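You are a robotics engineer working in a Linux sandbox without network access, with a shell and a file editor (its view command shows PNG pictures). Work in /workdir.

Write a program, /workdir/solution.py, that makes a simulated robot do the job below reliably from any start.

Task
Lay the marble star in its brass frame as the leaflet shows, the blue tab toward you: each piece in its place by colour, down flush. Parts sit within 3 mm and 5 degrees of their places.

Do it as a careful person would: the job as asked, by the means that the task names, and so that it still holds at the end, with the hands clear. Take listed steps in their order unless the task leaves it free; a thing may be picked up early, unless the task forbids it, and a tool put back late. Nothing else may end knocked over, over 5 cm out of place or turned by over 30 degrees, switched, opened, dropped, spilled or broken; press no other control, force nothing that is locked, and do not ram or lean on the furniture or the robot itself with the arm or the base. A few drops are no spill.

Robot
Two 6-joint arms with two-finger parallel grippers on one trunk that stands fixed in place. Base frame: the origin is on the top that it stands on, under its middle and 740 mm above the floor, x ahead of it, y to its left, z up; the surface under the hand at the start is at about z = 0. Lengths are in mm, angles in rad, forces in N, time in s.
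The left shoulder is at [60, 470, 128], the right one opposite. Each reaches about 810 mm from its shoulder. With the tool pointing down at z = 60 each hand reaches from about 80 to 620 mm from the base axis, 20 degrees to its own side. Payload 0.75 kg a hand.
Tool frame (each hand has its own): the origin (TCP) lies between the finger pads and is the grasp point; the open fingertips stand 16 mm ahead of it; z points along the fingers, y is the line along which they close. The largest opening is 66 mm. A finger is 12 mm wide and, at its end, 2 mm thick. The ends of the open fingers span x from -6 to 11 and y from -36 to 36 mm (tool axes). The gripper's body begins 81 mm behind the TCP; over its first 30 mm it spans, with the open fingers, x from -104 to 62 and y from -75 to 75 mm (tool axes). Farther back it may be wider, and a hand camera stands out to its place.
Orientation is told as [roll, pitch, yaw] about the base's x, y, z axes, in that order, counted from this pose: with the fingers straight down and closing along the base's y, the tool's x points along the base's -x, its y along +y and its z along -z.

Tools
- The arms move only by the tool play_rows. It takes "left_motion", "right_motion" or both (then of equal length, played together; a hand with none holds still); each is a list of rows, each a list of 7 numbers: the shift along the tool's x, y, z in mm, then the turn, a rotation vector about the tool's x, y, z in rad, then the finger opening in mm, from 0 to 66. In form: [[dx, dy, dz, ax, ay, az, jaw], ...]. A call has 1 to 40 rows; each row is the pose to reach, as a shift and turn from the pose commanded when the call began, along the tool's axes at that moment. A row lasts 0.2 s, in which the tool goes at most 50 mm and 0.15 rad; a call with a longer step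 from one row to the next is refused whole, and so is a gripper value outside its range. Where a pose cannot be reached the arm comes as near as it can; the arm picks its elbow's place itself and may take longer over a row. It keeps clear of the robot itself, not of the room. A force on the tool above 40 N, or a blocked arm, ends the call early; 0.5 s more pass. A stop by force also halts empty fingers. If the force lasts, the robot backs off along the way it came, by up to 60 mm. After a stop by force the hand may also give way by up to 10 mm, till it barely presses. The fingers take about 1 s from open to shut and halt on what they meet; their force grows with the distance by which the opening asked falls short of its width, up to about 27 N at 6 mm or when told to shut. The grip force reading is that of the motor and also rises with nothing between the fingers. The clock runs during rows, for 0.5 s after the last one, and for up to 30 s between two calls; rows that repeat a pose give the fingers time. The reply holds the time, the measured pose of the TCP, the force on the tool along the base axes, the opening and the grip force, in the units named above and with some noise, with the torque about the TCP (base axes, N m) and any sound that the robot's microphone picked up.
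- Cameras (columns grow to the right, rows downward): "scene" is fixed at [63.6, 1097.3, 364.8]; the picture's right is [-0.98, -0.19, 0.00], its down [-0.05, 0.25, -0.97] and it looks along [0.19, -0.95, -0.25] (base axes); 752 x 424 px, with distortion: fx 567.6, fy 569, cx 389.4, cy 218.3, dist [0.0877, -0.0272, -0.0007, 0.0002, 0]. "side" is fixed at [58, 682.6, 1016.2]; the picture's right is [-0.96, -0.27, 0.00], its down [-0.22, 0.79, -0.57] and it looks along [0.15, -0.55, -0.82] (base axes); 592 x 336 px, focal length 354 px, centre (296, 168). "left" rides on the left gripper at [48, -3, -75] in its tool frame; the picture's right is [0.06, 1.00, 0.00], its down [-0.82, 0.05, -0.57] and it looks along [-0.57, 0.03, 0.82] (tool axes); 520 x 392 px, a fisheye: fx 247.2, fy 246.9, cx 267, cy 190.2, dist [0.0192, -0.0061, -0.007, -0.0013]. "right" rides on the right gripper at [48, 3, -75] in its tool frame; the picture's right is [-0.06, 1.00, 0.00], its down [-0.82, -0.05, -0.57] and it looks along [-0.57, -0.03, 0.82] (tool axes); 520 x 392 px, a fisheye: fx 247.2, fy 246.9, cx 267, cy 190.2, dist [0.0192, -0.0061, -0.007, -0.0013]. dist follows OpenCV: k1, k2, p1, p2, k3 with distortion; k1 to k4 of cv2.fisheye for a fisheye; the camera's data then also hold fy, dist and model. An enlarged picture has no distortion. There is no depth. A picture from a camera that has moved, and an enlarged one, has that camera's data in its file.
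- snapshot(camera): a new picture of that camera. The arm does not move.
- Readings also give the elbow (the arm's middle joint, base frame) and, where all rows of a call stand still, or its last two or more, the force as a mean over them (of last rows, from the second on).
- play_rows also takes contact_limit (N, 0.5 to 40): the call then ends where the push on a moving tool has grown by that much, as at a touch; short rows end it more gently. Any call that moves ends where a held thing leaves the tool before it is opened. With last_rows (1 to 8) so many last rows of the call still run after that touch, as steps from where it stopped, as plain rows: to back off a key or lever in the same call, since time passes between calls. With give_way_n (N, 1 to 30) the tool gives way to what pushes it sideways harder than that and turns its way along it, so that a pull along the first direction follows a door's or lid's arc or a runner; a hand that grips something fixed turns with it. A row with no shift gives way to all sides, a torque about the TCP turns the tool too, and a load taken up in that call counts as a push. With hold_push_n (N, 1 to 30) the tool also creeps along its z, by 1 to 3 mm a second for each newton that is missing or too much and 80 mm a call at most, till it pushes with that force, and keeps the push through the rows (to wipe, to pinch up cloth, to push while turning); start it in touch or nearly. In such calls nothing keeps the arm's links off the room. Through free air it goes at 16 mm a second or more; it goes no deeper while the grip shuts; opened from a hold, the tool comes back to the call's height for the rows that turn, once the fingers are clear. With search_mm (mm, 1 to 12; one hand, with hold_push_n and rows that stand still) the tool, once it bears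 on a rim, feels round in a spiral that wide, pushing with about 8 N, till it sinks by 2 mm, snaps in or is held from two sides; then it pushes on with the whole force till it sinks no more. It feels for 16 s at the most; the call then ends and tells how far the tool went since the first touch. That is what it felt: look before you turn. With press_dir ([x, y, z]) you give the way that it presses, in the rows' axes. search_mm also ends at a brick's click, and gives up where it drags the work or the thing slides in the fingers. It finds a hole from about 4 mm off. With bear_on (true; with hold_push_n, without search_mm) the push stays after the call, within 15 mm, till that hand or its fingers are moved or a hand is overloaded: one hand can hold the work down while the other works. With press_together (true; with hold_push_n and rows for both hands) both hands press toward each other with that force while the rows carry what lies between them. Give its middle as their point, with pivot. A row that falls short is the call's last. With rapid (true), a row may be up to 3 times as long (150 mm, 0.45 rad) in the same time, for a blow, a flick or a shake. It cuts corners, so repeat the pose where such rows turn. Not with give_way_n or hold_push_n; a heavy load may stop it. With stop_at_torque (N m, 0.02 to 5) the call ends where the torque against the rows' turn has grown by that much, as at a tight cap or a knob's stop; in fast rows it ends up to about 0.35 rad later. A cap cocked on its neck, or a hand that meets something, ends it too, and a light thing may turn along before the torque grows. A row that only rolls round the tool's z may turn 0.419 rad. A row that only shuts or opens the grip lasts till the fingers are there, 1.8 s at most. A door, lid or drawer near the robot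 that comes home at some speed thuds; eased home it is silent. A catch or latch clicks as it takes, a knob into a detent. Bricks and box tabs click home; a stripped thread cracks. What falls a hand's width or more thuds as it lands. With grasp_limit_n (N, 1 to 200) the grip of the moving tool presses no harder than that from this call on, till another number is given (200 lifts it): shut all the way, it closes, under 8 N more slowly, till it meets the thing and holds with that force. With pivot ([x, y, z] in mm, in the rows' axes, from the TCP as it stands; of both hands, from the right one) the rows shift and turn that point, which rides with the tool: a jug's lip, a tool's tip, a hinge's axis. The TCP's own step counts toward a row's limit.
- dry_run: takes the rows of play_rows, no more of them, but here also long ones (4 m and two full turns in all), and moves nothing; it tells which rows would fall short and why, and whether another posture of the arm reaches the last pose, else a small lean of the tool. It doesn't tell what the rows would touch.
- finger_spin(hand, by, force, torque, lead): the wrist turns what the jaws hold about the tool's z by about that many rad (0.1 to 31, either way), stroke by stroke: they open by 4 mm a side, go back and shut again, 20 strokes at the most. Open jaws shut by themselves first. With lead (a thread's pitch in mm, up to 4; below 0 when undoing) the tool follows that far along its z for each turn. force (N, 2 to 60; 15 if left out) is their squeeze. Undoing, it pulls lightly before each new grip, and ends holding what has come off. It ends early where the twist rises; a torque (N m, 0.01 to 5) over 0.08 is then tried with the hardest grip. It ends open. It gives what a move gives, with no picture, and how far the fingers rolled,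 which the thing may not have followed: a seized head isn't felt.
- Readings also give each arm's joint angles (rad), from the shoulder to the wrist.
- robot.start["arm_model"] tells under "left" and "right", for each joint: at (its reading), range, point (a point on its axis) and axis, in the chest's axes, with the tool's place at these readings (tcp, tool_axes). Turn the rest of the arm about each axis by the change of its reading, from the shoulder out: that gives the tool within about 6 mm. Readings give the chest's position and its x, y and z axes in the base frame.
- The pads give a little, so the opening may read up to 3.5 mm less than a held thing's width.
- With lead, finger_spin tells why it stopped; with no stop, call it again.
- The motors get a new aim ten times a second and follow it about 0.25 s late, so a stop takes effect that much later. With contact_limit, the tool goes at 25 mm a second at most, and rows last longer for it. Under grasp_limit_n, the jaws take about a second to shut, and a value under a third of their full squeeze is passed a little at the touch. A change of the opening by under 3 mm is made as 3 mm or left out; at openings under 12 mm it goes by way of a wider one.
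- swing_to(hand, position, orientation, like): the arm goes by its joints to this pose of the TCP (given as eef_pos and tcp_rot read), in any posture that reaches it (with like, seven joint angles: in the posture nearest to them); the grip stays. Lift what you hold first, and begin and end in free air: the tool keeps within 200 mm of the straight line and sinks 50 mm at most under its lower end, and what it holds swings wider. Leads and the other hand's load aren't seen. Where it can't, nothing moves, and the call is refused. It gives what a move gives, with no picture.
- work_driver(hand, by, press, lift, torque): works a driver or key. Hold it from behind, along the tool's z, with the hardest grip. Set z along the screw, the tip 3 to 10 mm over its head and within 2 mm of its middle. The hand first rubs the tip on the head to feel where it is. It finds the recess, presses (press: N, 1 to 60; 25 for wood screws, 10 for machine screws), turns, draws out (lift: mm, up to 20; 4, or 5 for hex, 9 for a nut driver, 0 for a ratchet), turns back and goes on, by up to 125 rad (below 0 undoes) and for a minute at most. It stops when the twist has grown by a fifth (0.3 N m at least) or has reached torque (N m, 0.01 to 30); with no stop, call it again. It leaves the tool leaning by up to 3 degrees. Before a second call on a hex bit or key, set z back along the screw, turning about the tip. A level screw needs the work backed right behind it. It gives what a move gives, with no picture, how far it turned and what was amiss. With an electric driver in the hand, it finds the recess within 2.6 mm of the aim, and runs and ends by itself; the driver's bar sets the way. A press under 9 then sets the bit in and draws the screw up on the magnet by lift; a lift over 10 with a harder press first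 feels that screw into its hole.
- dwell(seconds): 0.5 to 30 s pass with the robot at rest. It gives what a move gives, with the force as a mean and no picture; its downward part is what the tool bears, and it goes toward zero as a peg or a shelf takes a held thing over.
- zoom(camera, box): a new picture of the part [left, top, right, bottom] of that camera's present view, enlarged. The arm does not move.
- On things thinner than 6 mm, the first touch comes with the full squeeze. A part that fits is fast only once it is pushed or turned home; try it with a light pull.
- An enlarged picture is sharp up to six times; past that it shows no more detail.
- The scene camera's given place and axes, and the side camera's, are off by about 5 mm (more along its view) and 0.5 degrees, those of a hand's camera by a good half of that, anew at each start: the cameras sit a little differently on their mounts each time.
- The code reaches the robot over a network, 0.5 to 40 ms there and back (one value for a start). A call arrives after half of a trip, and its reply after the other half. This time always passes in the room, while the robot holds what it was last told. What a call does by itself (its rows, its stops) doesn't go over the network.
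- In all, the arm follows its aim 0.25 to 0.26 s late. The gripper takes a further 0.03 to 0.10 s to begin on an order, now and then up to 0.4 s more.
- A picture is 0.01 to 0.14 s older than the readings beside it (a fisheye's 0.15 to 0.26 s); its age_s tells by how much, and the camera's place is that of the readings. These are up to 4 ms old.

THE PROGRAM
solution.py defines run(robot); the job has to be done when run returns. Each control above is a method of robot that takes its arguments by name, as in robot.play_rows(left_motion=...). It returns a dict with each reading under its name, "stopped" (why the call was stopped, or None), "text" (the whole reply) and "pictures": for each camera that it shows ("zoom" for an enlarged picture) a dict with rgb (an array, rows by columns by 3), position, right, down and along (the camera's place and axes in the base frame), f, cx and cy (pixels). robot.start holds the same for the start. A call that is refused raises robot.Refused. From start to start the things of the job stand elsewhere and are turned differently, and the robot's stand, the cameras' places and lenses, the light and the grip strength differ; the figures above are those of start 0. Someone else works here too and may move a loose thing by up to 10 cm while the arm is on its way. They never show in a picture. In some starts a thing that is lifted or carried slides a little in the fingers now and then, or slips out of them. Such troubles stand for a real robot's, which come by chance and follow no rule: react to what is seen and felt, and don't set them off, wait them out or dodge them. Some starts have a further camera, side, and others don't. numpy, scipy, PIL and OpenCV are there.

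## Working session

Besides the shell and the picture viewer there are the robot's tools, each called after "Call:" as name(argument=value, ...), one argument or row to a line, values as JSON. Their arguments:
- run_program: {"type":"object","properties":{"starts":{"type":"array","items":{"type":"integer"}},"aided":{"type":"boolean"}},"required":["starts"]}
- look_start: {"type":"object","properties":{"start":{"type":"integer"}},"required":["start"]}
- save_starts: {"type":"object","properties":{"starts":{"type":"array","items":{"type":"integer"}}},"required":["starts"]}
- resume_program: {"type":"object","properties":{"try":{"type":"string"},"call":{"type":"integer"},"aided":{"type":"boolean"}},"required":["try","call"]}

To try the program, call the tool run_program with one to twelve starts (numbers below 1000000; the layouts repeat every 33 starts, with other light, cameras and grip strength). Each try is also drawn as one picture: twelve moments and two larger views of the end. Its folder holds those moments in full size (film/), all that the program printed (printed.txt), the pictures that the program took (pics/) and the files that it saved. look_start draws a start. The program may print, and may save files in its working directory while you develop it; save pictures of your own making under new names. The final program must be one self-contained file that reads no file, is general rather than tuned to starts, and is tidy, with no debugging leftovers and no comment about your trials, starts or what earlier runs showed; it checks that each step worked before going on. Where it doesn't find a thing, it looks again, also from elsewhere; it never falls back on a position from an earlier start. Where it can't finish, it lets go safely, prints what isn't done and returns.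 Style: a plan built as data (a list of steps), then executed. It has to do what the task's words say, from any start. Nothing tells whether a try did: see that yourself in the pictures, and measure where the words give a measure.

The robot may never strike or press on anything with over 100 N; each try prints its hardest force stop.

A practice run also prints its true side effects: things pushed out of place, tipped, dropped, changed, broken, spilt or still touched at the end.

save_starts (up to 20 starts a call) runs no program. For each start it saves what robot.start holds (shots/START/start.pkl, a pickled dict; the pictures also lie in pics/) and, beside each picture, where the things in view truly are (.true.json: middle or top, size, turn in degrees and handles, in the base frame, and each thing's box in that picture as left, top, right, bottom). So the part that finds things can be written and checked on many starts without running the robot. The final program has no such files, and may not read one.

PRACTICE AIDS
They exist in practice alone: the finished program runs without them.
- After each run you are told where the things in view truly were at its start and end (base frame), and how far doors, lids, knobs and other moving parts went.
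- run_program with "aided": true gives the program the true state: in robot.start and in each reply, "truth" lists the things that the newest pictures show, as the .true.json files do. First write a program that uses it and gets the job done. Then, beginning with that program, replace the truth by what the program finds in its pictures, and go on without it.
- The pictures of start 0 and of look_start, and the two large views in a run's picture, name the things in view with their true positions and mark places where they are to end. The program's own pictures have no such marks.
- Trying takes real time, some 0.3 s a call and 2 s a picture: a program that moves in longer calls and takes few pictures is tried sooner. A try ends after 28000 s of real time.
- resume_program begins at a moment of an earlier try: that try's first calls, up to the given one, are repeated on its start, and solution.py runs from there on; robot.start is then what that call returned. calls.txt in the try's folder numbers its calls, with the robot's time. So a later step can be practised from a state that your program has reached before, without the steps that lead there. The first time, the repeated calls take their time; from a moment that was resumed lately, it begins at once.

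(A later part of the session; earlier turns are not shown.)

```bash
cd /workdir && cat src/5_scene*
```

```text
# ---------------------------------------------------------------- the table and the ways across it

BITE = 7.0              # how far the fingertips reach down the sides of a piece
SPARE = 14.0            # how much wider than a piece the fingers come down
CARRY = 54.0            # height of a piece's underside on its way
TRAVEL_Z = CARRY + THICK - BITE + TIP_Z
PADS = flat(PAD_X, 0, TIP_Z - BITE / 2)


def tool_pose(x, y, z, yaw=0.0, pitch=0.0):
    return flat(x, y, z, yaw) @ pose(turn([0, pitch, 0]) @ DOWN)


def hand_points(gap):
    """Points round the fingers and, with a margin, round the gripper's body and the wrist, in the tool's axes."""
    y = gap / 2
    boxes = [(-2, 9, y, 16), (-2, 9, y + 2, 16), (-4, 11, y + 4, 8), (-7, 15, y + 11, -5), (-16, 28, y + 38, -26),
             (-38, 42, 88, -55), (-38, 42, 88, -105), (-80, 70, 35, -62), (-130, 70, 35, -78), (-130, 70, 35, -125),
             (-45, 45, 45, -170), (-45, 45, 45, -225)]
    return np.array([[x, side * wide, z] for back, front, wide, z in boxes
                     for x in (back, (back + front) / 2, front) for side in (-1, 1)]
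                    + [[x, 0, z] for back, front, _, z in boxes[7:] for x in (back, front)])


def fingertip(tool):
    """The lowest point of the shut fingers."""
    return min(apply(tool, hand_points(0)[:6]), key=lambda point: point[2])


def grip_on(shape, side, lean):
    """The tool's pose, in a piece's axes, that takes it by a pair of its sides."""
    n = normals(shape.outline)[side]
    return tool_pose(0, 0, 4 * abs(lean) - BITE, np.arctan2(n[1], n[0]) - np.pi / 2, lean) @ flat(-PAD_X, 0, -TIP_Z)


def touch_on(yaw, lean=0.0, cant=0.0):
    """The tool's pose, in a piece's axes, that sets the shut fingertips on its top."""
    return tool_pose(0, 0, 5 * abs(lean), yaw, lean) @ pose(turn([cant, 0, 0])) @ flat(-PAD_X, 0, -TIP_Z)


def opening_for(shape):
    return min(OPEN, shape.width + SPARE)


def overhead(T):
    """A piece's pose, lifted to where it is carried."""
    return raised(T, max(12, CARRY + THICK - T[2, 3]))


class Scene:
    """What stands on the table, as far as it has been seen."""

    def __init__(self, arms):
        self.frame = self.sheet = None
        self.laid, self.loose = {}, []
        self.posts = [(0, 0, 52, 58), (0, 0, 36, 105), (-12, 0, 32, 190), (-45, 0, 40, 330)]    # x, y, radius, top
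        for arm in arms:
            x, y, _ = arm.chain.shoulder
            self.posts += [(x, y, 106, 22), (x, y, 68, 78), (x, y, 88, 115), (x, y, 74, 220), (x - 130, y, 70, 70)]

    def fixture_distance(self, X):
        """At most how far the points are from the robot's stand, the frame and the leaflet."""
        posts = list(self.posts)
        if self.frame is not None:
            posts += [(*self.frame[:2, 3], FRAME_RADIUS, FLUSH_Z), (*apply(self.frame, [-140, 0, 0])[:2], 28, 16)]
        distances = [np.maximum(np.hypot(X[..., 0] - x, X[..., 1] - y) - radius, X[..., 2] - top)
                     for x, y, radius, top in posts]
        if self.sheet is not None:
            u, v, out = np.moveaxis(apply(inverse(self.sheet), X), -1, 0)
            distances.append(np.max([abs(u) - SHEET[2, 0] - 6, v - SHEET[2, 1] - 6, out], 0))
        return np.min(distances, 0)

    def clearance(self, X, but=None):
        """The least distance of the points from everything but one piece."""
        pieces = [piece.distance(X).min() for piece in self.loose if piece is not but]
        return min(X[:, 2].min(), self.fixture_distance(X).min(), *pieces)

    def bare(self, X):
        return (self.fixture_distance(X * [1, 1, 0]) > 0) & (abs(X[..., 1]) < 640) & (X[..., 0] > -40)

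    def hide_fixtures(self, view):
        ring = np.stack([np.cos(np.arange(12) * np.pi / 6), np.sin(np.arange(12) * np.pi / 6)], 1)
        bodies = [np.concatenate([at_height([x, y] + radius * ring, z) for z in (0, top)])
                  for x, y, radius, top in self.posts if top < 110]
        bodies += [apply(self.sheet, at_height(SHEET / 5 + [u, v], 0))
                   for u in np.arange(-2, 3) * SHEET[2, 0] * 0.4 for v in np.arange(5) * SHEET[2, 1] / 5]
        for body in bodies:
            if apply(inverse(view.camera), body)[:, 2].min() > 20:
                view.hidden |= view.mask(body)

    def pieces_in(self, view):
        self.hide_fixtures(view)
        return find_pieces(view, self.bare)

    def trace(self, view, colour):
        """An image that is 1 where the colour shows but no known piece lies, 0 where in doubt, and else -1."""
        self.hide_fixtures(view)
        rgb = cv2.blur(view.rgb, (3, 3))
        matching, tint = colour_tests(rgb)[colour], np.log((rgb[..., 2] + 1) / (rgb[..., 0] + 1))
        floors, doubt = np.zeros_like(view.hidden), np.zeros_like(view.hidden)
        for cell in POCKETS:
            if self.laid.get(cell, colour) == colour:
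                area = view.mask(apply(self.frame, at_height(cell.polygon, 0)), 2)
                (doubt if cell in self.laid else floors)[area > 0] = 1
        for piece in self.coloured(colour):
            doubt |= view.mask(piece.corners, 4)
        grey = (floors > 0) & (view.hidden == 0) & colour_tests(rgb)["black"]
        if colour == "black" and grey.any():
            matching &= ~grey | (tint > np.median(tint[grey]) + 0.035)
        return cv2.blur(np.where(matching, 1.0 - doubt, -1.0).astype(np.float32) * (1 - view.hidden), (3, 3))

    def ground(self, X):
        """The height of what lies under the points, and that of the frame's strips where they are over the frame."""
        local = apply(inverse(self.frame), X)
        framed = depth_in(FRAME_RADIUS * OCTAGON, local) > 0
        floor = FLUSH_Z * framed
        for cell in POCKETS:
            if cell not in self.laid:
                depth = depth_in(cell.polygon, local)
                floor = np.where(depth > -1.5, np.minimum(floor, FLUSH_Z - np.where(depth > STRIP_HALF, THICK, -STRIP_TOP)),
                                 floor)
        for piece in self.loose:
            floor = np.where(piece.distance(X * [1, 1, 0] + UP) < 0, THICK, floor)
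        return floor, (FLUSH_Z + STRIP_TOP) * framed

    def newcomers(self, view, colour):
        """The pieces of the colour that seem to lie flat on the table where none is known."""
        return [seen for seen in self.pieces_in(view) if seen.colour == colour
                and all(np.linalg.norm(seen.place - piece.place) > 24 for piece in self.coloured(colour))]

    def clue(self, view, colour):
        """Where the view shows a patch of the colour that no known piece accounts for, or None."""
        for piece in self.newcomers(view, colour):
            return piece.place
        trace, top = self.trace(view, colour), TopView(view, 25)
        shows = sample(trace, view.pixels(top.points)) * top.seen
        ring = top.stencil([70 * OCTAGON], 0, 70) - top.stencil([55 * OCTAGON], 0, 70)
        score = top.mean(shows, top.stencil([13 * OCTAGON], 0, 14)) - 2 * top.mean(shows > 0, ring)
        score *= self.bare(top.points) | (np.linalg.norm(top.points - self.frame[:3, 3], axis=-1) < FRAME_RADIUS + 5)
        return top.points.reshape(-1, 3)[score.argmax()] if score.max() > 0.4 else None

    def pocket_of(self, piece):
        """The empty pocket in which the piece seems to lie, or None."""
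        return next((cell for cell in POCKETS if cell.shape is piece.shape and cell not in self.laid
                     and any(alike(T, self.frame @ cell.pose) for T in turns(piece.pose, piece.shape))), None)

    def coloured(self, colour):
        return [piece for piece in self.loose if piece.colour == colour]

    def note(self, seen):
        """Keep a sighting of a piece in place of earlier ones at that spot; return its record."""
        there = [piece for piece in self.loose if np.linalg.norm(piece.place - seen.place) < 24]
        record = next((piece for piece in there if piece.colour == seen.colour), seen)
        record.pose = min(turns(seen.pose, seen.shape), key=lambda T: abs(yaw_of(inverse(record.pose) @ T)))
        self.loose = [piece for piece in self.loose if piece not in there] + [record]
        return record

    def review(self, view, wanted=None):
        """Bring the records up to date: note the pieces that show, and forget those that should but do not."""
        confirmed = [self.note(piece) for piece in self.pieces_in(view)]
        for piece in list(self.loose):
            if piece not in confirmed and (piece is wanted or in_plain_view(view, piece)):
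                fit = fit_piece(view, piece.shape, piece.pose, [8, 8, 3, 0.005, 0.005, 0.15], 10)
                if fit.support > 0.7 and stands_out(view, Piece(piece.colour, fit.pose)):
                    piece.pose = fit.pose
                else:
                    self.loose.remove(piece)

    def free_spots(self, near):
        """Places on the table with room for a piece and the fingers round it, the nearest first."""
        grid = at_height(np.mgrid[60:520:15, -400:401:15].reshape(2, -1).T, 0)
        room = self.fixture_distance(grid)
        for piece in self.loose:
            room = np.minimum(room, -depth_in(piece.shape.outline, apply(inverse(piece.pose), grid)))
        cost = np.linalg.norm(grid[:, :2] - near, axis=1) + 4 * np.maximum(0, 62 - room)
        return [grid[k, :2] for k in np.argsort(cost) if room[k] > 48]


@dataclass
class Route:
    """A way for one arm to bring a piece to a target pose."""
    cost: float
    arm: Arm
    piece: Piece
    grip: np.ndarray
    target: np.ndarray


class Planner:
    def __init__(self, arms, scene):
        self.arms, self.scene = arms, scene
        self.shunned = []           # tool poses at which taking a piece has failed

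    def strain(self, arm, piece, grip, but=None, slack=0, above=-np.inf):
        """How awkward it is to hold a piece at its pose; infinite if it cannot be done."""
        ends = [piece.pose @ grip, overhead(piece.pose) @ grip]
        reach = max(arm.reach_for(T) for T in ends)
        if reach > MAX_REACH - 3 + 2 * slack or any(alike(ends[0], T) for T in self.shunned):
            return np.inf
        points = np.concatenate([apply(T, hand_points(opening_for(piece.shape))) for T in ends])
        if np.linalg.norm(piece.place[:2] - self.scene.frame[:2, 3]) < FRAME_RADIUS:
            above = FLUSH_Z + 15
        room = self.scene.clearance(points[points[:, 2] > above], but)
        if room < 1 - slack:
            return np.inf
        joints = [arm.joints_for(T) for T in ends]
        if not all(arm.chain.allows(q, 0.12 - 0.03 * slack) for q in joints):
            return np.inf
        return max(0, reach - 570) / 15 + max(0, 9 - room) / 2 + 0.15 * joints[0][5] ** 2

    def route(self, pieces, targets, leans):
        """The easiest route for any of the pieces to any of the targets, or None."""
        best = Route(np.inf, None, None, None, None)
        for lean, arm, side in product(leans, self.arms, range(4)):
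            grip, toll = grip_on(pieces[0].shape, side, lean), 4 * abs(lean)
            if toll >= best.cost:
                continue
            start, piece = min(((self.strain(arm, piece, grip, piece), piece) for piece in pieces), key=first)
            if toll + start >= best.cost:
                continue
            end, target = self.easiest(arm, piece, grip, targets)
            if toll + start + end < best.cost:
                best = Route(toll + start + end, arm, piece, grip, target)
        return best if best.arm else None

    def easiest(self, arm, piece, grip, targets):
        return min(((self.strain(arm, Piece(piece.colour, T), grip, piece), T) for T in targets), key=first)

    def relay(self, pieces, targets):
        """A route to a spot on the table from which a piece can be brought to one of the targets."""
        shape, found = pieces[0].shape, []
        if all(self.strain(arm, piece, grip_on(shape, side, lean), piece) == np.inf
               for arm, piece, side, lean in product(self.arms, pieces, range(4), ALL_LEANS)):
            return None
        for x, y in self.scene.free_spots([130, 0])[:60]:
            for yaw in np.arange(0, shape.period, EIGHTH):
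                spot = flat(x, y, THICK, yaw)
                onward = self.route([Piece(pieces[0].colour, spot)], targets, FINE_LEANS)
                route = onward and self.route(pieces, turns(spot, shape), ALL_LEANS)
                if route:
                    found.append((route.cost + onward.cost, route))
            if len(found) >= 8:
                break
        return min(found, key=first)[1] if found else None

    def slide(self, pieces):
        """A route along which the fingertips can draw a piece over the table to where it is easy to take."""
        starts = [Route(self.strain(arm, piece, touch, piece) + tilt_of(touch), arm, piece, touch, None)
                  for arm, piece, touch in product(self.arms, pieces, TOUCHES)]
        starts = sorted((route for route in starts if route.cost < np.inf), key=cost_of)
        for route, length, heading in product(starts[:6], (45, 75, 110, 150), np.arange(16) * EIGHTH / 2):
            arm, piece = route.arm, route.piece
            path = [Piece(piece.colour, flat(s * np.cos(heading), s * np.sin(heading), 0) @ piece.pose)
                    for s in np.linspace(0, length, 7)]
            rooms = [self.scene.clearance(apply(moved.pose, piece.shape.rim), piece) for moved in path]
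            if (min(rooms) > min(5, rooms[0] - 0.5) and path[-1].place[0] < max(450, piece.place[0])
                    and any(self.strain(arm, path[-1], grip_on(piece.shape, side, lean), piece) < 1.2
                            for side, lean in product(range(4), FINE_LEANS))
                    and all(self.strain(arm, moved, route.grip, piece) < route.cost + 2 for moved in path)):
                route.target = path[-1].pose
                return route
        return None

    def rescue(self, piece):
        """A route that takes a stray piece, however it lies, by two opposite faces; or None."""
        faces = [(n, piece.shape.width) for n in at_height(normals(piece.shape.outline), 0)]
        shifts = at_height(np.mgrid[-15:16:5, -24:5:1.5].reshape(2, -1).T, 0)[:, [0, 2, 1]] - [PAD_X, 0, TIP_Z]
        options = []
        for (normal, width), lean in product(faces + [(UP, THICK), (-UP, THICK)], ALL_LEANS):
            y = piece.pose[:3, :3] @ normal
            if abs(y[2]) > 0.55:
                continue
            x = unit(np.cross(UP, y))
            axes = pose(np.stack([x, y, np.cross(x, y)], 1) @ turn([0, lean, 0]), piece.place)
            pads = np.array(list(product((-1, 2, 5, 8), (1 - width / 2, width / 2 - 1), np.arange(8.5, 16))))
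            touching = piece.distance(apply(axes, shifts[:, None] + pads)).reshape(-1, 4, 2, 8) < 0
            hold = np.minimum(*np.moveaxis(touching.mean((1, 3)), 1, 0))
            sweep = np.concatenate([hand_points(gap)[:18] for gap in (width - 2, opening_for(piece.shape) + 2)])
            sweep = apply(axes, shifts[:, None] + sweep)
            room = (sweep[..., 2] - np.maximum(*self.scene.ground(sweep))).min(1)
            cost = 2 * tilt_of(axes) - 4 * np.sqrt(hold) + np.linalg.norm(shifts + [PAD_X, 0, TIP_Z], axis=1) / 25
            cost[(hold < 0.15) | (room < 0.5)] = np.inf
            options += [(cost[k], axes @ flat(*shifts[k])) for k in np.argsort(cost)[:3] if cost[k] < np.inf]
        routes = [Route(cost + self.strain(arm, piece, inverse(piece.pose) @ tool, slack=2, above=FLUSH_Z + 15), arm,
                        piece, inverse(piece.pose) @ tool, None) for cost, tool in options for arm in self.arms]
        return min((route for route in routes if route.cost < np.inf), key=cost_of, default=None)

    def nudge(self, piece, twist):
        """A route along which the fingertips draw a stray piece off the frame's rim, out of a pocket, or over."""
        corners = piece.corners
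        weights = np.exp(corners[:, 2] / 6)
        point = weights @ corners / weights.sum()
        while piece.distance(point) < 0:
            point = point + 0.5 * UP
        out = piece.place - self.scene.frame[:3, 3]
        uphill = -piece.pose[:3, 2] * [1, 1, 0]
        way = out if np.linalg.norm(out[:2]) > FRAME_RADIUS - 25 and tilt_of(piece.pose) < 1.2 else uphill
        if np.linalg.norm(out[:2]) > FRAME_RADIUS and way @ out < 0:
            way = -way
        start = Piece(piece.colour, flat(*point, np.arctan2(way[1], way[0]) + twist))
        routes = [Route(self.strain(arm, start, touch, slack=2, above=FLUSH_Z + 15) + tilt_of(touch), arm, start, touch,
                        start.pose @ flat(30, 0, 0)) for arm, touch in product(self.arms, TOUCHES)]
        return min((route for route in routes if route.cost < np.inf), key=cost_of, default=None)

    def resting_place(self, arm, held):
        """The pose, as level as the wrist allows, in which the arm can put down what it holds."""
        now, grip = arm.tool @ held.pose, inverse(held.pose)
        normal = now[:3, 2] * np.sign(now[2, 2])
        levellings = [pose(turn(unit(np.cross(normal, UP)) * angle)) for angle in np.linspace(tilt_of(now), 0, 30)]
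        now = next((T for T in levellings if tilt_of(T @ arm.tool) < 0.65), np.eye(4)) @ now
        lowest = Piece(held.colour, pose(now[:3, :3])).corners[:, 2].min()
        for x, y in self.scene.free_spots(arm.tool[:2, 3]):
            for swing in (0, 0.7, -0.7, 1.4, -1.4):
                spot = flat(x, y, -lowest, swing) @ pose(now[:3, :3])
                if self.strain(arm, Piece(held.colour, spot), grip) < 3:
                    return spot
        raise Mishap("there is no room to put the piece down")

    def way(self, arm, goal, held=None):
        """Poses through which the hand, with the piece in it, gets to the goal and touches nothing."""
        points = hand_points(OPEN) if held is None else np.r_[hand_points(held.shape.width),
                                                              apply(held.pose, held.shape.corners)]
        start = arm.tool

        def at_hub(T, radius, z, inward):
            bearing = -0.8 * arm.side if inward else arm.bearing(T[:3, 3])
            p = apply(flat(*arm.chain.shoulder[:2], z, bearing), [radius, 0, 0])
            return flat(*p, bearing - arm.bearing(T[:3, 3])) @ pose(T[:3, :3])

        def room(way):
            poses = [T for a, b in zip([start] + way, way) for T in arm.line(a, b, 20)]
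            if not all(140 < arm.reach_for(T) < MAX_REACH + 4 for T in poses):
                return -np.inf
            return self.scene.clearance(np.concatenate([apply(T, points) for T in poses]))

        low = max(start[2, 3], goal[2, 3])
        ways = [[goal]]
        for z in (low, low + 60, low + 160):
            ways += [[at_hub(T, radius, z, False), goal] for T in (start, goal) for radius in (400, 300)]
            ways += [[at_hub(start, radius, z, inward), at_hub(goal, radius, z, inward), goal]
                     for inward in (False, True) for radius in (330, 260, 400)]
        enough = min(12, 0.7 * min(self.scene.clearance(apply(T, points)) for T in (start, goal)))
        return next((way for way in ways if room(way) > enough), None) or max(ways, key=room)


FINE_LEANS = (0, 0.3, -0.3)
ALL_LEANS = FINE_LEANS + (0.55, -0.55)
TOUCHES = [touch_on(*angles) for angles in
           product(np.arange(16) * EIGHTH / 2, (-0.7, -0.5, -0.25, 0, 0.25, 0.5), (-0.3, 0, 0.3))]


def first(entry):
    return entry[0]


def cost_of(route):
    return route.cost


def turns(T, shape):
    """The poses in which a piece covers the same place."""
    return [T @ flat(0, 0, 0, yaw) for yaw in np.arange(0, 2 * np.pi - 0.1, shape.period)]
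```

```bash
cd /workdir && cat src/6_job*
```

```text
# ---------------------------------------------------------------- the job

# Poses of the left hand (x, y, z, yaw, pitch); the right hand's are their mirror images.
PARK = (320, 470, 280, 0, 0)
SURVEY = [(520, 440, 290, 0, -0.1), (520, 270, 300, 0, -0.3), (460, 360, 280, 0, 0.15), (390, 380, 280, 0, 0.35),
          (290, 300, 280, 0, 0.35), (190, 260, 280, 0, 0.35), (170, 130, 260, 0, 0.2), (300, 80, 220, 0, 0.35)]
SECOND_SURVEY = [(260, 60, 200, -1.2, 0), (130, 170, 200, -1.6, 0), (200, 250, 220, -2.4, 0),
                 (320, 230, 200, -1.5, 0), (320, 380, 220, 1.5, 0), (420, 300, 240, -0.8, 0),
                 (520, 440, 240, 0.3, -0.2), (400, 520, 230, 0.8, 0)]
# The same, but from the middle of the frame.
FRAME_LOOKS = [(0, 40, 130, -1.9, 0), (-60, 0, 90, -0.5, 0), (0, 70, 80, 0.9, 0), (30, 90, 100, -1.2, 0),
               (-70, -30, 140, 0.3, 0.15)]
LEAFLET_LOOKS = [(10, 70, 230, -0.3, -0.9), (-30, 110, 250, -0.4, -0.85), (-20, 20, 200, -0.1, -0.7)]

# Heights of a piece's underside above the flush level on its way into the pocket.
HOVER, BRINK, CAUGHT, DEEP = 8.0, -1.5, -6.8, -9.0
LEAST_BITE, MOST_BITE = 2.5, THICK + CAUGHT - 0.2
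SAFE_Z = 125.0          # of the hand, above a piece that lies nobody knows how
ACTIONS = 30            # at most, for one step


class Failure(Exception):
    """The job cannot be finished."""


@dataclass
class Step:
    colour: str
    pocket: Cell

    def __str__(self):
        return f"{self.colour} {self.pocket.shape.name} at {np.degrees(self.pocket.bearing):.0f} degrees"


class Job:
    def __init__(self, robot):
        self.arms = [Arm(robot, hand) for hand in ("left", "right")]
        self.scene = Scene(self.arms)
        self.planner = Planner(self.arms, self.scene)
        self.arm = None             # the arm that is away from its parking place
        self.held = None            # the piece in its hand, with its pose in the tool's axes
        self.grip = None            # the grip by which it was taken
        self.lost = []              # pieces that are not where they were, each as it was last known
        self.pattern = {}           # the colour that belongs in each pocket
        self.frame_moved = False

    # -------- moving about

    def station(self, arm, entry, origin=(0, 0)):
        """The pose for an entry of the tables above."""
        x, y, z, yaw, pitch = entry
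        return arm.within_reach(tool_pose(origin[0] + x, origin[1] + y * arm.side, z, yaw * arm.side, pitch))

    def rise(self, arm, z):
        if arm.tool[2, 3] < z - 5:
            arm.move(arm.within_reach(raised(arm.tool, z - arm.tool[2, 3])))

    def travel(self, arm, goal):
        if self.arm not in (None, arm):
            self.park()
        self.arm = arm
        if self.held is None and arm.jaw == 0:
            arm.grip(OPEN)
        self.rise(arm, TRAVEL_Z)
        if self.held is None:
            arm.jaw = OPEN
        arm.move(*self.planner.way(arm, goal, self.held), stride=30 if self.held else 42)

    def park(self):
        if self.arm:
            self.travel(self.arm, self.station(self.arm, PARK))
            self.arm = None

    def shoot(self, arm, entry, origin=(0, 0)):
        with suppress(Mishap):
            self.travel(arm, self.station(arm, entry, origin))
        return arm.shoot()

    # -------- getting to know the table

    def prepare(self):
        """Calibrate, find the frame, the leaflet and the pieces, and return the plan."""
        for arm in self.arms:
            arm.take_command()
            self.rise(arm, PARK[2])
            self.travel(arm, self.station(arm, PARK))
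            self.arm = None
        survey, sightings, leaflet = [], [], None
        for arm in self.arms:
            shots = [self.shoot(arm, entry) for entry in SURVEY]
            arm.learn_camera(shots)
            self.sight_frame(arm, shots, sightings)
            leaflet = leaflet or self.study_leaflet(arm)
            self.measure_frame(arm, sightings)
            survey += shots
        if leaflet is None:
            raise Failure("the leaflet could not be read")
        shot, (order, self.pattern) = leaflet
        self.locate_leaflet(shot.view())
        seen = [piece for shot in survey for piece in self.scene.pieces_in(shot.view())]
        for piece in sorted(seen, key=lambda piece: piece.merit):
            self.scene.note(piece)
        pockets = sorted(POCKETS, key=lambda cell: -max(
            np.linalg.norm((self.scene.frame @ cell.pose)[:3, 3] - arm.chain.shoulder) for arm in self.arms))
        return [Step(colour, cell) for colour in order for cell in pockets if self.pattern[cell] == colour]

    def sight_frame(self, arm, shots, sightings):
        for shot in chain(shots[::-1], (self.shoot(arm, entry) for entry in SECOND_SURVEY)):
            view = shot.view()
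            frame = find_frame(view, {})
            if frame is not None:
                sightings.append(Sighting(arm, shot.q, inverse(view.camera) @ frame))
                self.scene.frame = calibrate(sightings)
                return
        raise Failure("the frame was not found")

    def measure_frame(self, arm, sightings):
        """Calibrate the arm by looking at the frame from several sides."""
        for entry in FRAME_LOOKS:
            view = self.shoot(arm, entry, self.scene.frame[:2, 3]).view()
            fit = fit_frame(view, self.scene.frame, {}, (12, 8, 6, 4, 2, 2), (8, 8, 8, 0.04, 0.04, 0.04))
            if fit.support > 0.75 and fit.count > 100:
                sightings.append(Sighting(arm, arm.q, inverse(view.camera) @ fit.pose))
                self.scene.frame = calibrate(sightings)
        if sum(sighting.arm is arm for sighting in sightings) < 3:
            raise Failure(f"the {arm.hand} arm could not be calibrated")

    def locate_leaflet(self, view):
        sheet = find_leaflet(view, self.scene.frame)
        if sheet is not None:
            self.scene.sheet = sheet
        return sheet is not None

    def study_leaflet(self, arm):
        """A shot of the leaflet with what it says, or None."""
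        for entry in LEAFLET_LOOKS:
            shot = self.shoot(arm, entry, self.scene.frame[:2, 3])
            reading = self.locate_leaflet(shot.view()) and read_leaflet(shot.view(), self.scene.sheet)
            if reading:
                return shot, reading
        return None

    def look_round(self, point):
        """Slanting views of the table round a point, from three sides."""
        arms = sorted(self.arms, key=lambda arm: np.linalg.norm((point - arm.chain.shoulder)[:2]))
        if self.arm:
            self.rise(self.arm, SAFE_Z)
        for swing in (0, 1.8, -1.8):
            for arm, share, slant, distance in product(arms, (1, 0.7, 0.4), (0.6, 0.4, 0.8, 0.2), (220, 280, 350)):
                sight = flat(*point[:2], 25, arms[0].bearing(point) + share * swing) @ pose(turn([0, -slant, 0]))
                tool = sight @ tool_pose(0, 0, distance, 0, 0.3) @ flat(*-arm.mount[:3, 3])
                if tool[2, 3] > 110 and arm.reaches(tool) and self.scene.clearance(apply(tool, hand_points(OPEN))) > 15:
                    with suppress(Mishap):
                        self.travel(arm, tool)
                    yield arm.look()
                    break

    def look_about(self, point):
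        """Views round a point, then round the frame, then all over the table."""
        yield from self.look_round(point)
        yield from self.look_round(self.scene.frame[:3, 3])
        for table, arm in product((SURVEY, SECOND_SURVEY), self.arms):
            for entry in table:
                yield self.shoot(arm, entry).view()

    def find_frame_again(self):
        for view in self.look_about(self.scene.frame[:3, 3]):
            frame = find_frame(view, self.scene.laid)
            if frame is not None:
                self.scene.frame, self.frame_moved = flat(*frame[:2, 3], FLUSH_Z, yaw_of(frame)), False
                return
        raise Failure("the frame was not found")

    def search(self, lost):
        """Find a lost piece; return it, and whether it lies flat on the table."""
        barren = []
        for view in self.look_about(lost.place):
            point = self.scene.clue(view, lost.colour)
            if point is None or any(np.linalg.norm(point - other) < 25 for other in barren):
                continue
            views = list(self.look_round(point))
            seen = [piece for view in views for piece in self.scene.newcomers(view, lost.colour)]
            for a, b in combinations(seen, 2):
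                if np.linalg.norm(a.place - b.place) < 4:
                    return a, True
            traces = [(view, self.scene.trace(view, lost.colour)) for view in views]
            T, cover = locate(lost.shape, traces, point, self.scene.ground)
            if cover > 0.2:
                return Piece(lost.colour, T), False
            barren.append(point)
        raise Failure(f"a {lost.colour} piece cannot be found")

    # -------- handling a piece

    def approach(self, route):
        """Go above the route's piece and make sure that it is still there."""
        arm, piece = route.arm, route.piece
        count = len(self.scene.coloured(piece.colour))
        self.travel(arm, overhead(piece.pose) @ route.grip)
        self.scene.review(arm.look(), piece)
        if piece not in self.scene.loose:
            if len(self.scene.coloured(piece.colour)) < count:
                self.lost.append(piece)
            raise Mishap("the piece is no longer where it was")
        if self.planner.strain(arm, piece, route.grip, piece, slack=2) == np.inf:
            raise Mishap("the piece cannot be taken that way")

    def draw(self, route):
        """Press the shut fingertips on the route's piece and draw it to its target."""
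        arm, piece, touch = route.arm, route.piece, route.grip
        arm.jaw = 0.0
        arm.move(raised(piece.pose, 10) @ touch, stride=8)
        arm.move(raised(piece.pose, -2) @ touch, raised(route.target, -2) @ touch, stride=5, push=7)
        piece.pose = route.target
        self.rise(arm, TRAVEL_Z)

    def pick(self, route):
        arm, piece, grip = route.arm, route.piece, route.grip
        self.approach(route)
        arm.jaw = opening_for(piece.shape)
        try:
            arm.move(raised(piece.pose, 16) @ grip)
            fit = fit_piece(arm.look(), piece.shape, piece.pose, [3, 3, 2, 0.005, 0.005, 0.05])
            if fit.support < 0.6:
                raise Mishap("the piece does not show between the fingers")
            piece.pose = fit.pose
            arm.home_in(piece.pose @ grip)
            arm.grip(0)
            if abs(arm.gap - piece.shape.width) > 3:
                raise Mishap("the fingers missed the piece")
        except Mishap:
            self.planner.shunned.append(piece.pose @ grip)
            raise
        self.scene.loose.remove(piece)
        self.lift(route)

    def lift(self, route):
        arm, piece = route.arm, route.piece
        self.held, self.grip, arm.load = Piece(piece.colour, inverse(arm.tool) @ piece.pose), route.grip, 0.1
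        self.rise(arm, (overhead(piece.pose) @ route.grip)[2, 3])

    def sight_held(self, view):
        """Measure how the piece sits between the fingers and leave it out of the view; tell if it was seen."""
        held, tool = self.held, self.arm.tool
        fit = fit_held(view, held.shape, tool @ PADS, inverse(self.grip @ PADS), tool @ held.pose)
        if fit.support > 0.55:
            held.pose = inverse(tool) @ fit.pose
            view.hidden |= view.mask(Piece(held.colour, fit.pose).corners, 4)
        return fit.support > 0.55

    def bite(self):
        """How far the fingertips reach below the top of the held piece."""
        return -apply(inverse(self.held.pose), hand_points(self.held.shape.width)[:6])[:, 2].min()

    def release(self, spare):
        """Open the fingers by so much, and return the piece where it then was."""
        arm, held = self.arm, self.held
        arm.load = 0.0
        arm.grip(min(OPEN, arm.gap + spare))
        self.held = None
        return Piece(held.colour, arm.tool @ held.pose)

    def put_down(self, spot):
        arm, grip = self.arm, inverse(self.held.pose)
        self.travel(arm, overhead(spot) @ grip)
        arm.move(raised(spot, 1) @ grip, stride=12)
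        if tilt_of(spot) < 0.05:
            self.scene.note(Piece(self.release(12).colour, spot))
        else:
            self.lost.append(self.release(OPEN))
        self.rise(arm, TRAVEL_Z)

    def sight_pockets(self, view, frame):
        """The frame's pose as this view shows it."""
        fit = fit_frame(view, frame, self.scene.laid)
        if fit.support < 0.8:
            wider = fit_frame(view, frame, self.scene.laid, (14, 10, 6, 4, 2, 2), (8, 8, 5, 0.03, 0.03, 0.03))
            fit = max(fit, wider, key=lambda fit: fit.merit)
        if fit.support < 0.6 or fit.count < 40:
            self.frame_moved = True
            raise Mishap("the frame does not show as it should")
        return fit.pose

    def insert(self, target):
        """Steer the held piece by eye till the pocket's strips have caught it; return the frame as last seen."""
        arm, held, frame = self.arm, self.held, self.scene.frame
        target = inverse(frame) @ target
        foot = at_height(held.shape.outline, -THICK)
        if not self.sight_held(arm.look()) or not LEAST_BITE < self.bite() < MOST_BITE:
            raise Mishap("the piece does not sit well in the fingers")
        self.travel(arm, overhead(frame @ target) @ inverse(held.pose))
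        height, waited = HOVER, 0
        for _ in range(16):
            arm.settle(raised(frame @ target, THICK + height) @ inverse(held.pose), free=height >= BRINK)
            view = arm.look()
            if not self.sight_held(view):
                raise Mishap("the piece sits askew in the fingers")
            frame = self.sight_pockets(view, frame)
            corners = apply(inverse(frame @ target) @ arm.tool @ held.pose, foot)
            miss, level = -depth_in(held.shape.outline, corners).min(), corners[:, 2].mean()
            caught = corners[:, 2].max() < STRIP_TOP - 1
            if height < BRINK and level < CAUGHT and caught:
                return frame
            if self.bite() > MOST_BITE or tilt_of(held.pose @ self.grip) > 0.2:
                raise Mishap("the piece has shifted too far in the fingers")
            deep = np.clip(1 - THICK + self.bite(), DEEP, CAUGHT - 0.5)
            if height == HOVER:
                height = BRINK if miss < 3.5 else HOVER
            elif height == BRINK:
                height, waited = (deep, 0) if miss < 0.8 + 0.25 * waited else (BRINK, waited + 1)
            elif height > deep - 4.5 and np.ptp(corners[:, 2]) < 5:
                height += min(deep - level, -0.5)
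            else:
                height = BRINK
        raise Mishap("the piece does not go into its pocket")

    def is_flush(self, pocket, frame):
        """Whether the piece under the hand lies flush; if it may not, it is pressed home and its height is felt."""
        arm = self.arm
        view = arm.look()
        frame = self.sight_pockets(view, frame)
        home = frame @ pocket.pose
        fit = fit_piece(view, pocket.shape, home, [1, 1, 5, 0.05, 0.05, 0.02])
        seat = inverse(home) @ fit.pose
        if fit.support > 0.7 and abs(seat[2, 3]) < 1.8 and tilt_of(seat) < 0.06:
            return True
        touch = flat(*(home[:3, 3] - fingertip(arm.tool))) @ arm.tool
        arm.grip(0)
        arm.move(raised(touch, 12), raised(touch, -2), stride=6, push=8)
        frame = self.sight_pockets(arm.look(), frame)
        height = apply(inverse(frame), fingertip(arm.tool))[2]
        self.rise(arm, TRAVEL_Z)
        return abs(height) < 2

    def book(self, piece, pocket, frame):
        """Count the lost piece as laid in the pocket if it lies flush there."""
        self.scene.laid[pocket] = piece.colour
        flush = False
        try:
            flush = self.is_flush(pocket, frame)
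        finally:
            if flush:
                self.lost.remove(piece)
            else:
                del self.scene.laid[pocket]
        return flush

    # -------- a step of the plan

    def free_hand(self):
        """After a mishap: put down what the hand still holds, or note it as lost."""
        arm = self.arm
        arm.grip(0)
        if arm.gap > THICK / 2:
            self.rise(arm, TRAVEL_Z)
            self.put_down(self.planner.resting_place(arm, self.held))
        else:
            self.lost.append(self.release(0))

    def retrieve(self, lost):
        """Find a lost piece and, unless it lies well, do one thing toward getting it flat on the table."""
        found, level = self.search(lost)
        if level:
            self.lost.remove(lost)
            self.scene.note(found)
            return
        lost.pose = found.pose
        pocket = self.scene.pocket_of(lost)
        if pocket and self.pattern[pocket] == lost.colour:
            home = Piece(lost.colour, self.scene.frame @ pocket.pose)
            route = self.planner.route([home], [home.pose], ALL_LEANS)
            self.travel(route.arm, overhead(home.pose) @ route.grip)
            route.arm.move(raised(home.pose, 40) @ route.grip)
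            if self.book(lost, pocket, self.scene.frame):
                return
        lost.tries += 1
        if lost.tries % 3 and (route := self.planner.rescue(lost)):
            self.seize(route)
        elif route := self.planner.nudge(lost, 0.6 * np.sin(2 * lost.tries - 2)):
            self.travel(route.arm, raised(route.piece.pose, 60) @ route.grip)
            self.draw(route)

    def seize(self, route):
        """Take up a stray piece."""
        arm, tool = route.arm, route.piece.pose @ route.grip
        self.travel(arm, arm.within_reach(raised(tool, 70)))
        arm.jaw = opening_for(route.piece.shape)
        arm.move(tool @ flat(0, 0, -25))
        arm.move(tool @ flat(0, 0, -4), stride=7)
        arm.settle(tool, 12, free=False)
        arm.grip(0)
        if arm.gap < THICK - 4:
            raise Mishap("the fingers missed the piece")
        self.lost.remove(route.piece)
        self.lift(route)

    def advance(self, step):
        """Lay a piece for the step or, if all are awkward to get at, move one to a better place."""
        pieces = self.scene.coloured(step.colour)
        targets = turns(self.scene.frame @ step.pocket.pose, step.pocket.shape)
        if not pieces:
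            self.lost.append(Piece(step.colour, targets[0]))
        elif route := self.planner.route(pieces, targets, FINE_LEANS):
            self.pick(route)
            frame = self.insert(route.target)
            self.lost.append(self.release(12))
            self.arm.jaw = OPEN
            self.arm.move(self.arm.within_reach(raised(self.arm.tool, 35)))
            if not self.book(self.lost[-1], step.pocket, frame):
                raise Mishap("the piece does not lie flush")
        elif route := self.planner.relay(pieces, targets):
            self.pick(route)
            self.put_down(route.target)
        elif route := self.planner.slide(pieces):
            self.approach(route)
            self.draw(route)
        elif self.planner.shunned:
            self.planner.shunned.clear()
        else:
            raise Failure(f"no {step.colour} piece can be brought to its pocket")

    def lay(self, step):
        for _ in range(ACTIONS):
            try:
                if self.held:
                    self.free_hand()
                elif self.frame_moved:
                    self.find_frame_again()
                elif self.lost:
                    self.retrieve(self.lost[-1])
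                elif step.pocket not in self.scene.laid:
                    self.advance(step)
                else:
                    return
            except Mishap as mishap:
                print(f"{step}: {mishap}")
        raise Failure(f"the {step} could not be laid")


def run(robot):
    job, plan = Job(robot), []
    try:
        plan = job.prepare()
        for step in plan:
            job.lay(step)
    except (Failure, Mishap, robot.Refused) as trouble:
        print(f"Stopped: {trouble}")
    if job.held:
        job.free_hand()
    job.park()
    undone = [str(step) for step in plan if step.pocket not in job.scene.laid]
    print("The star is laid." if plan and not undone else "Not done: " + (", ".join(undone) or "the whole star"))
```

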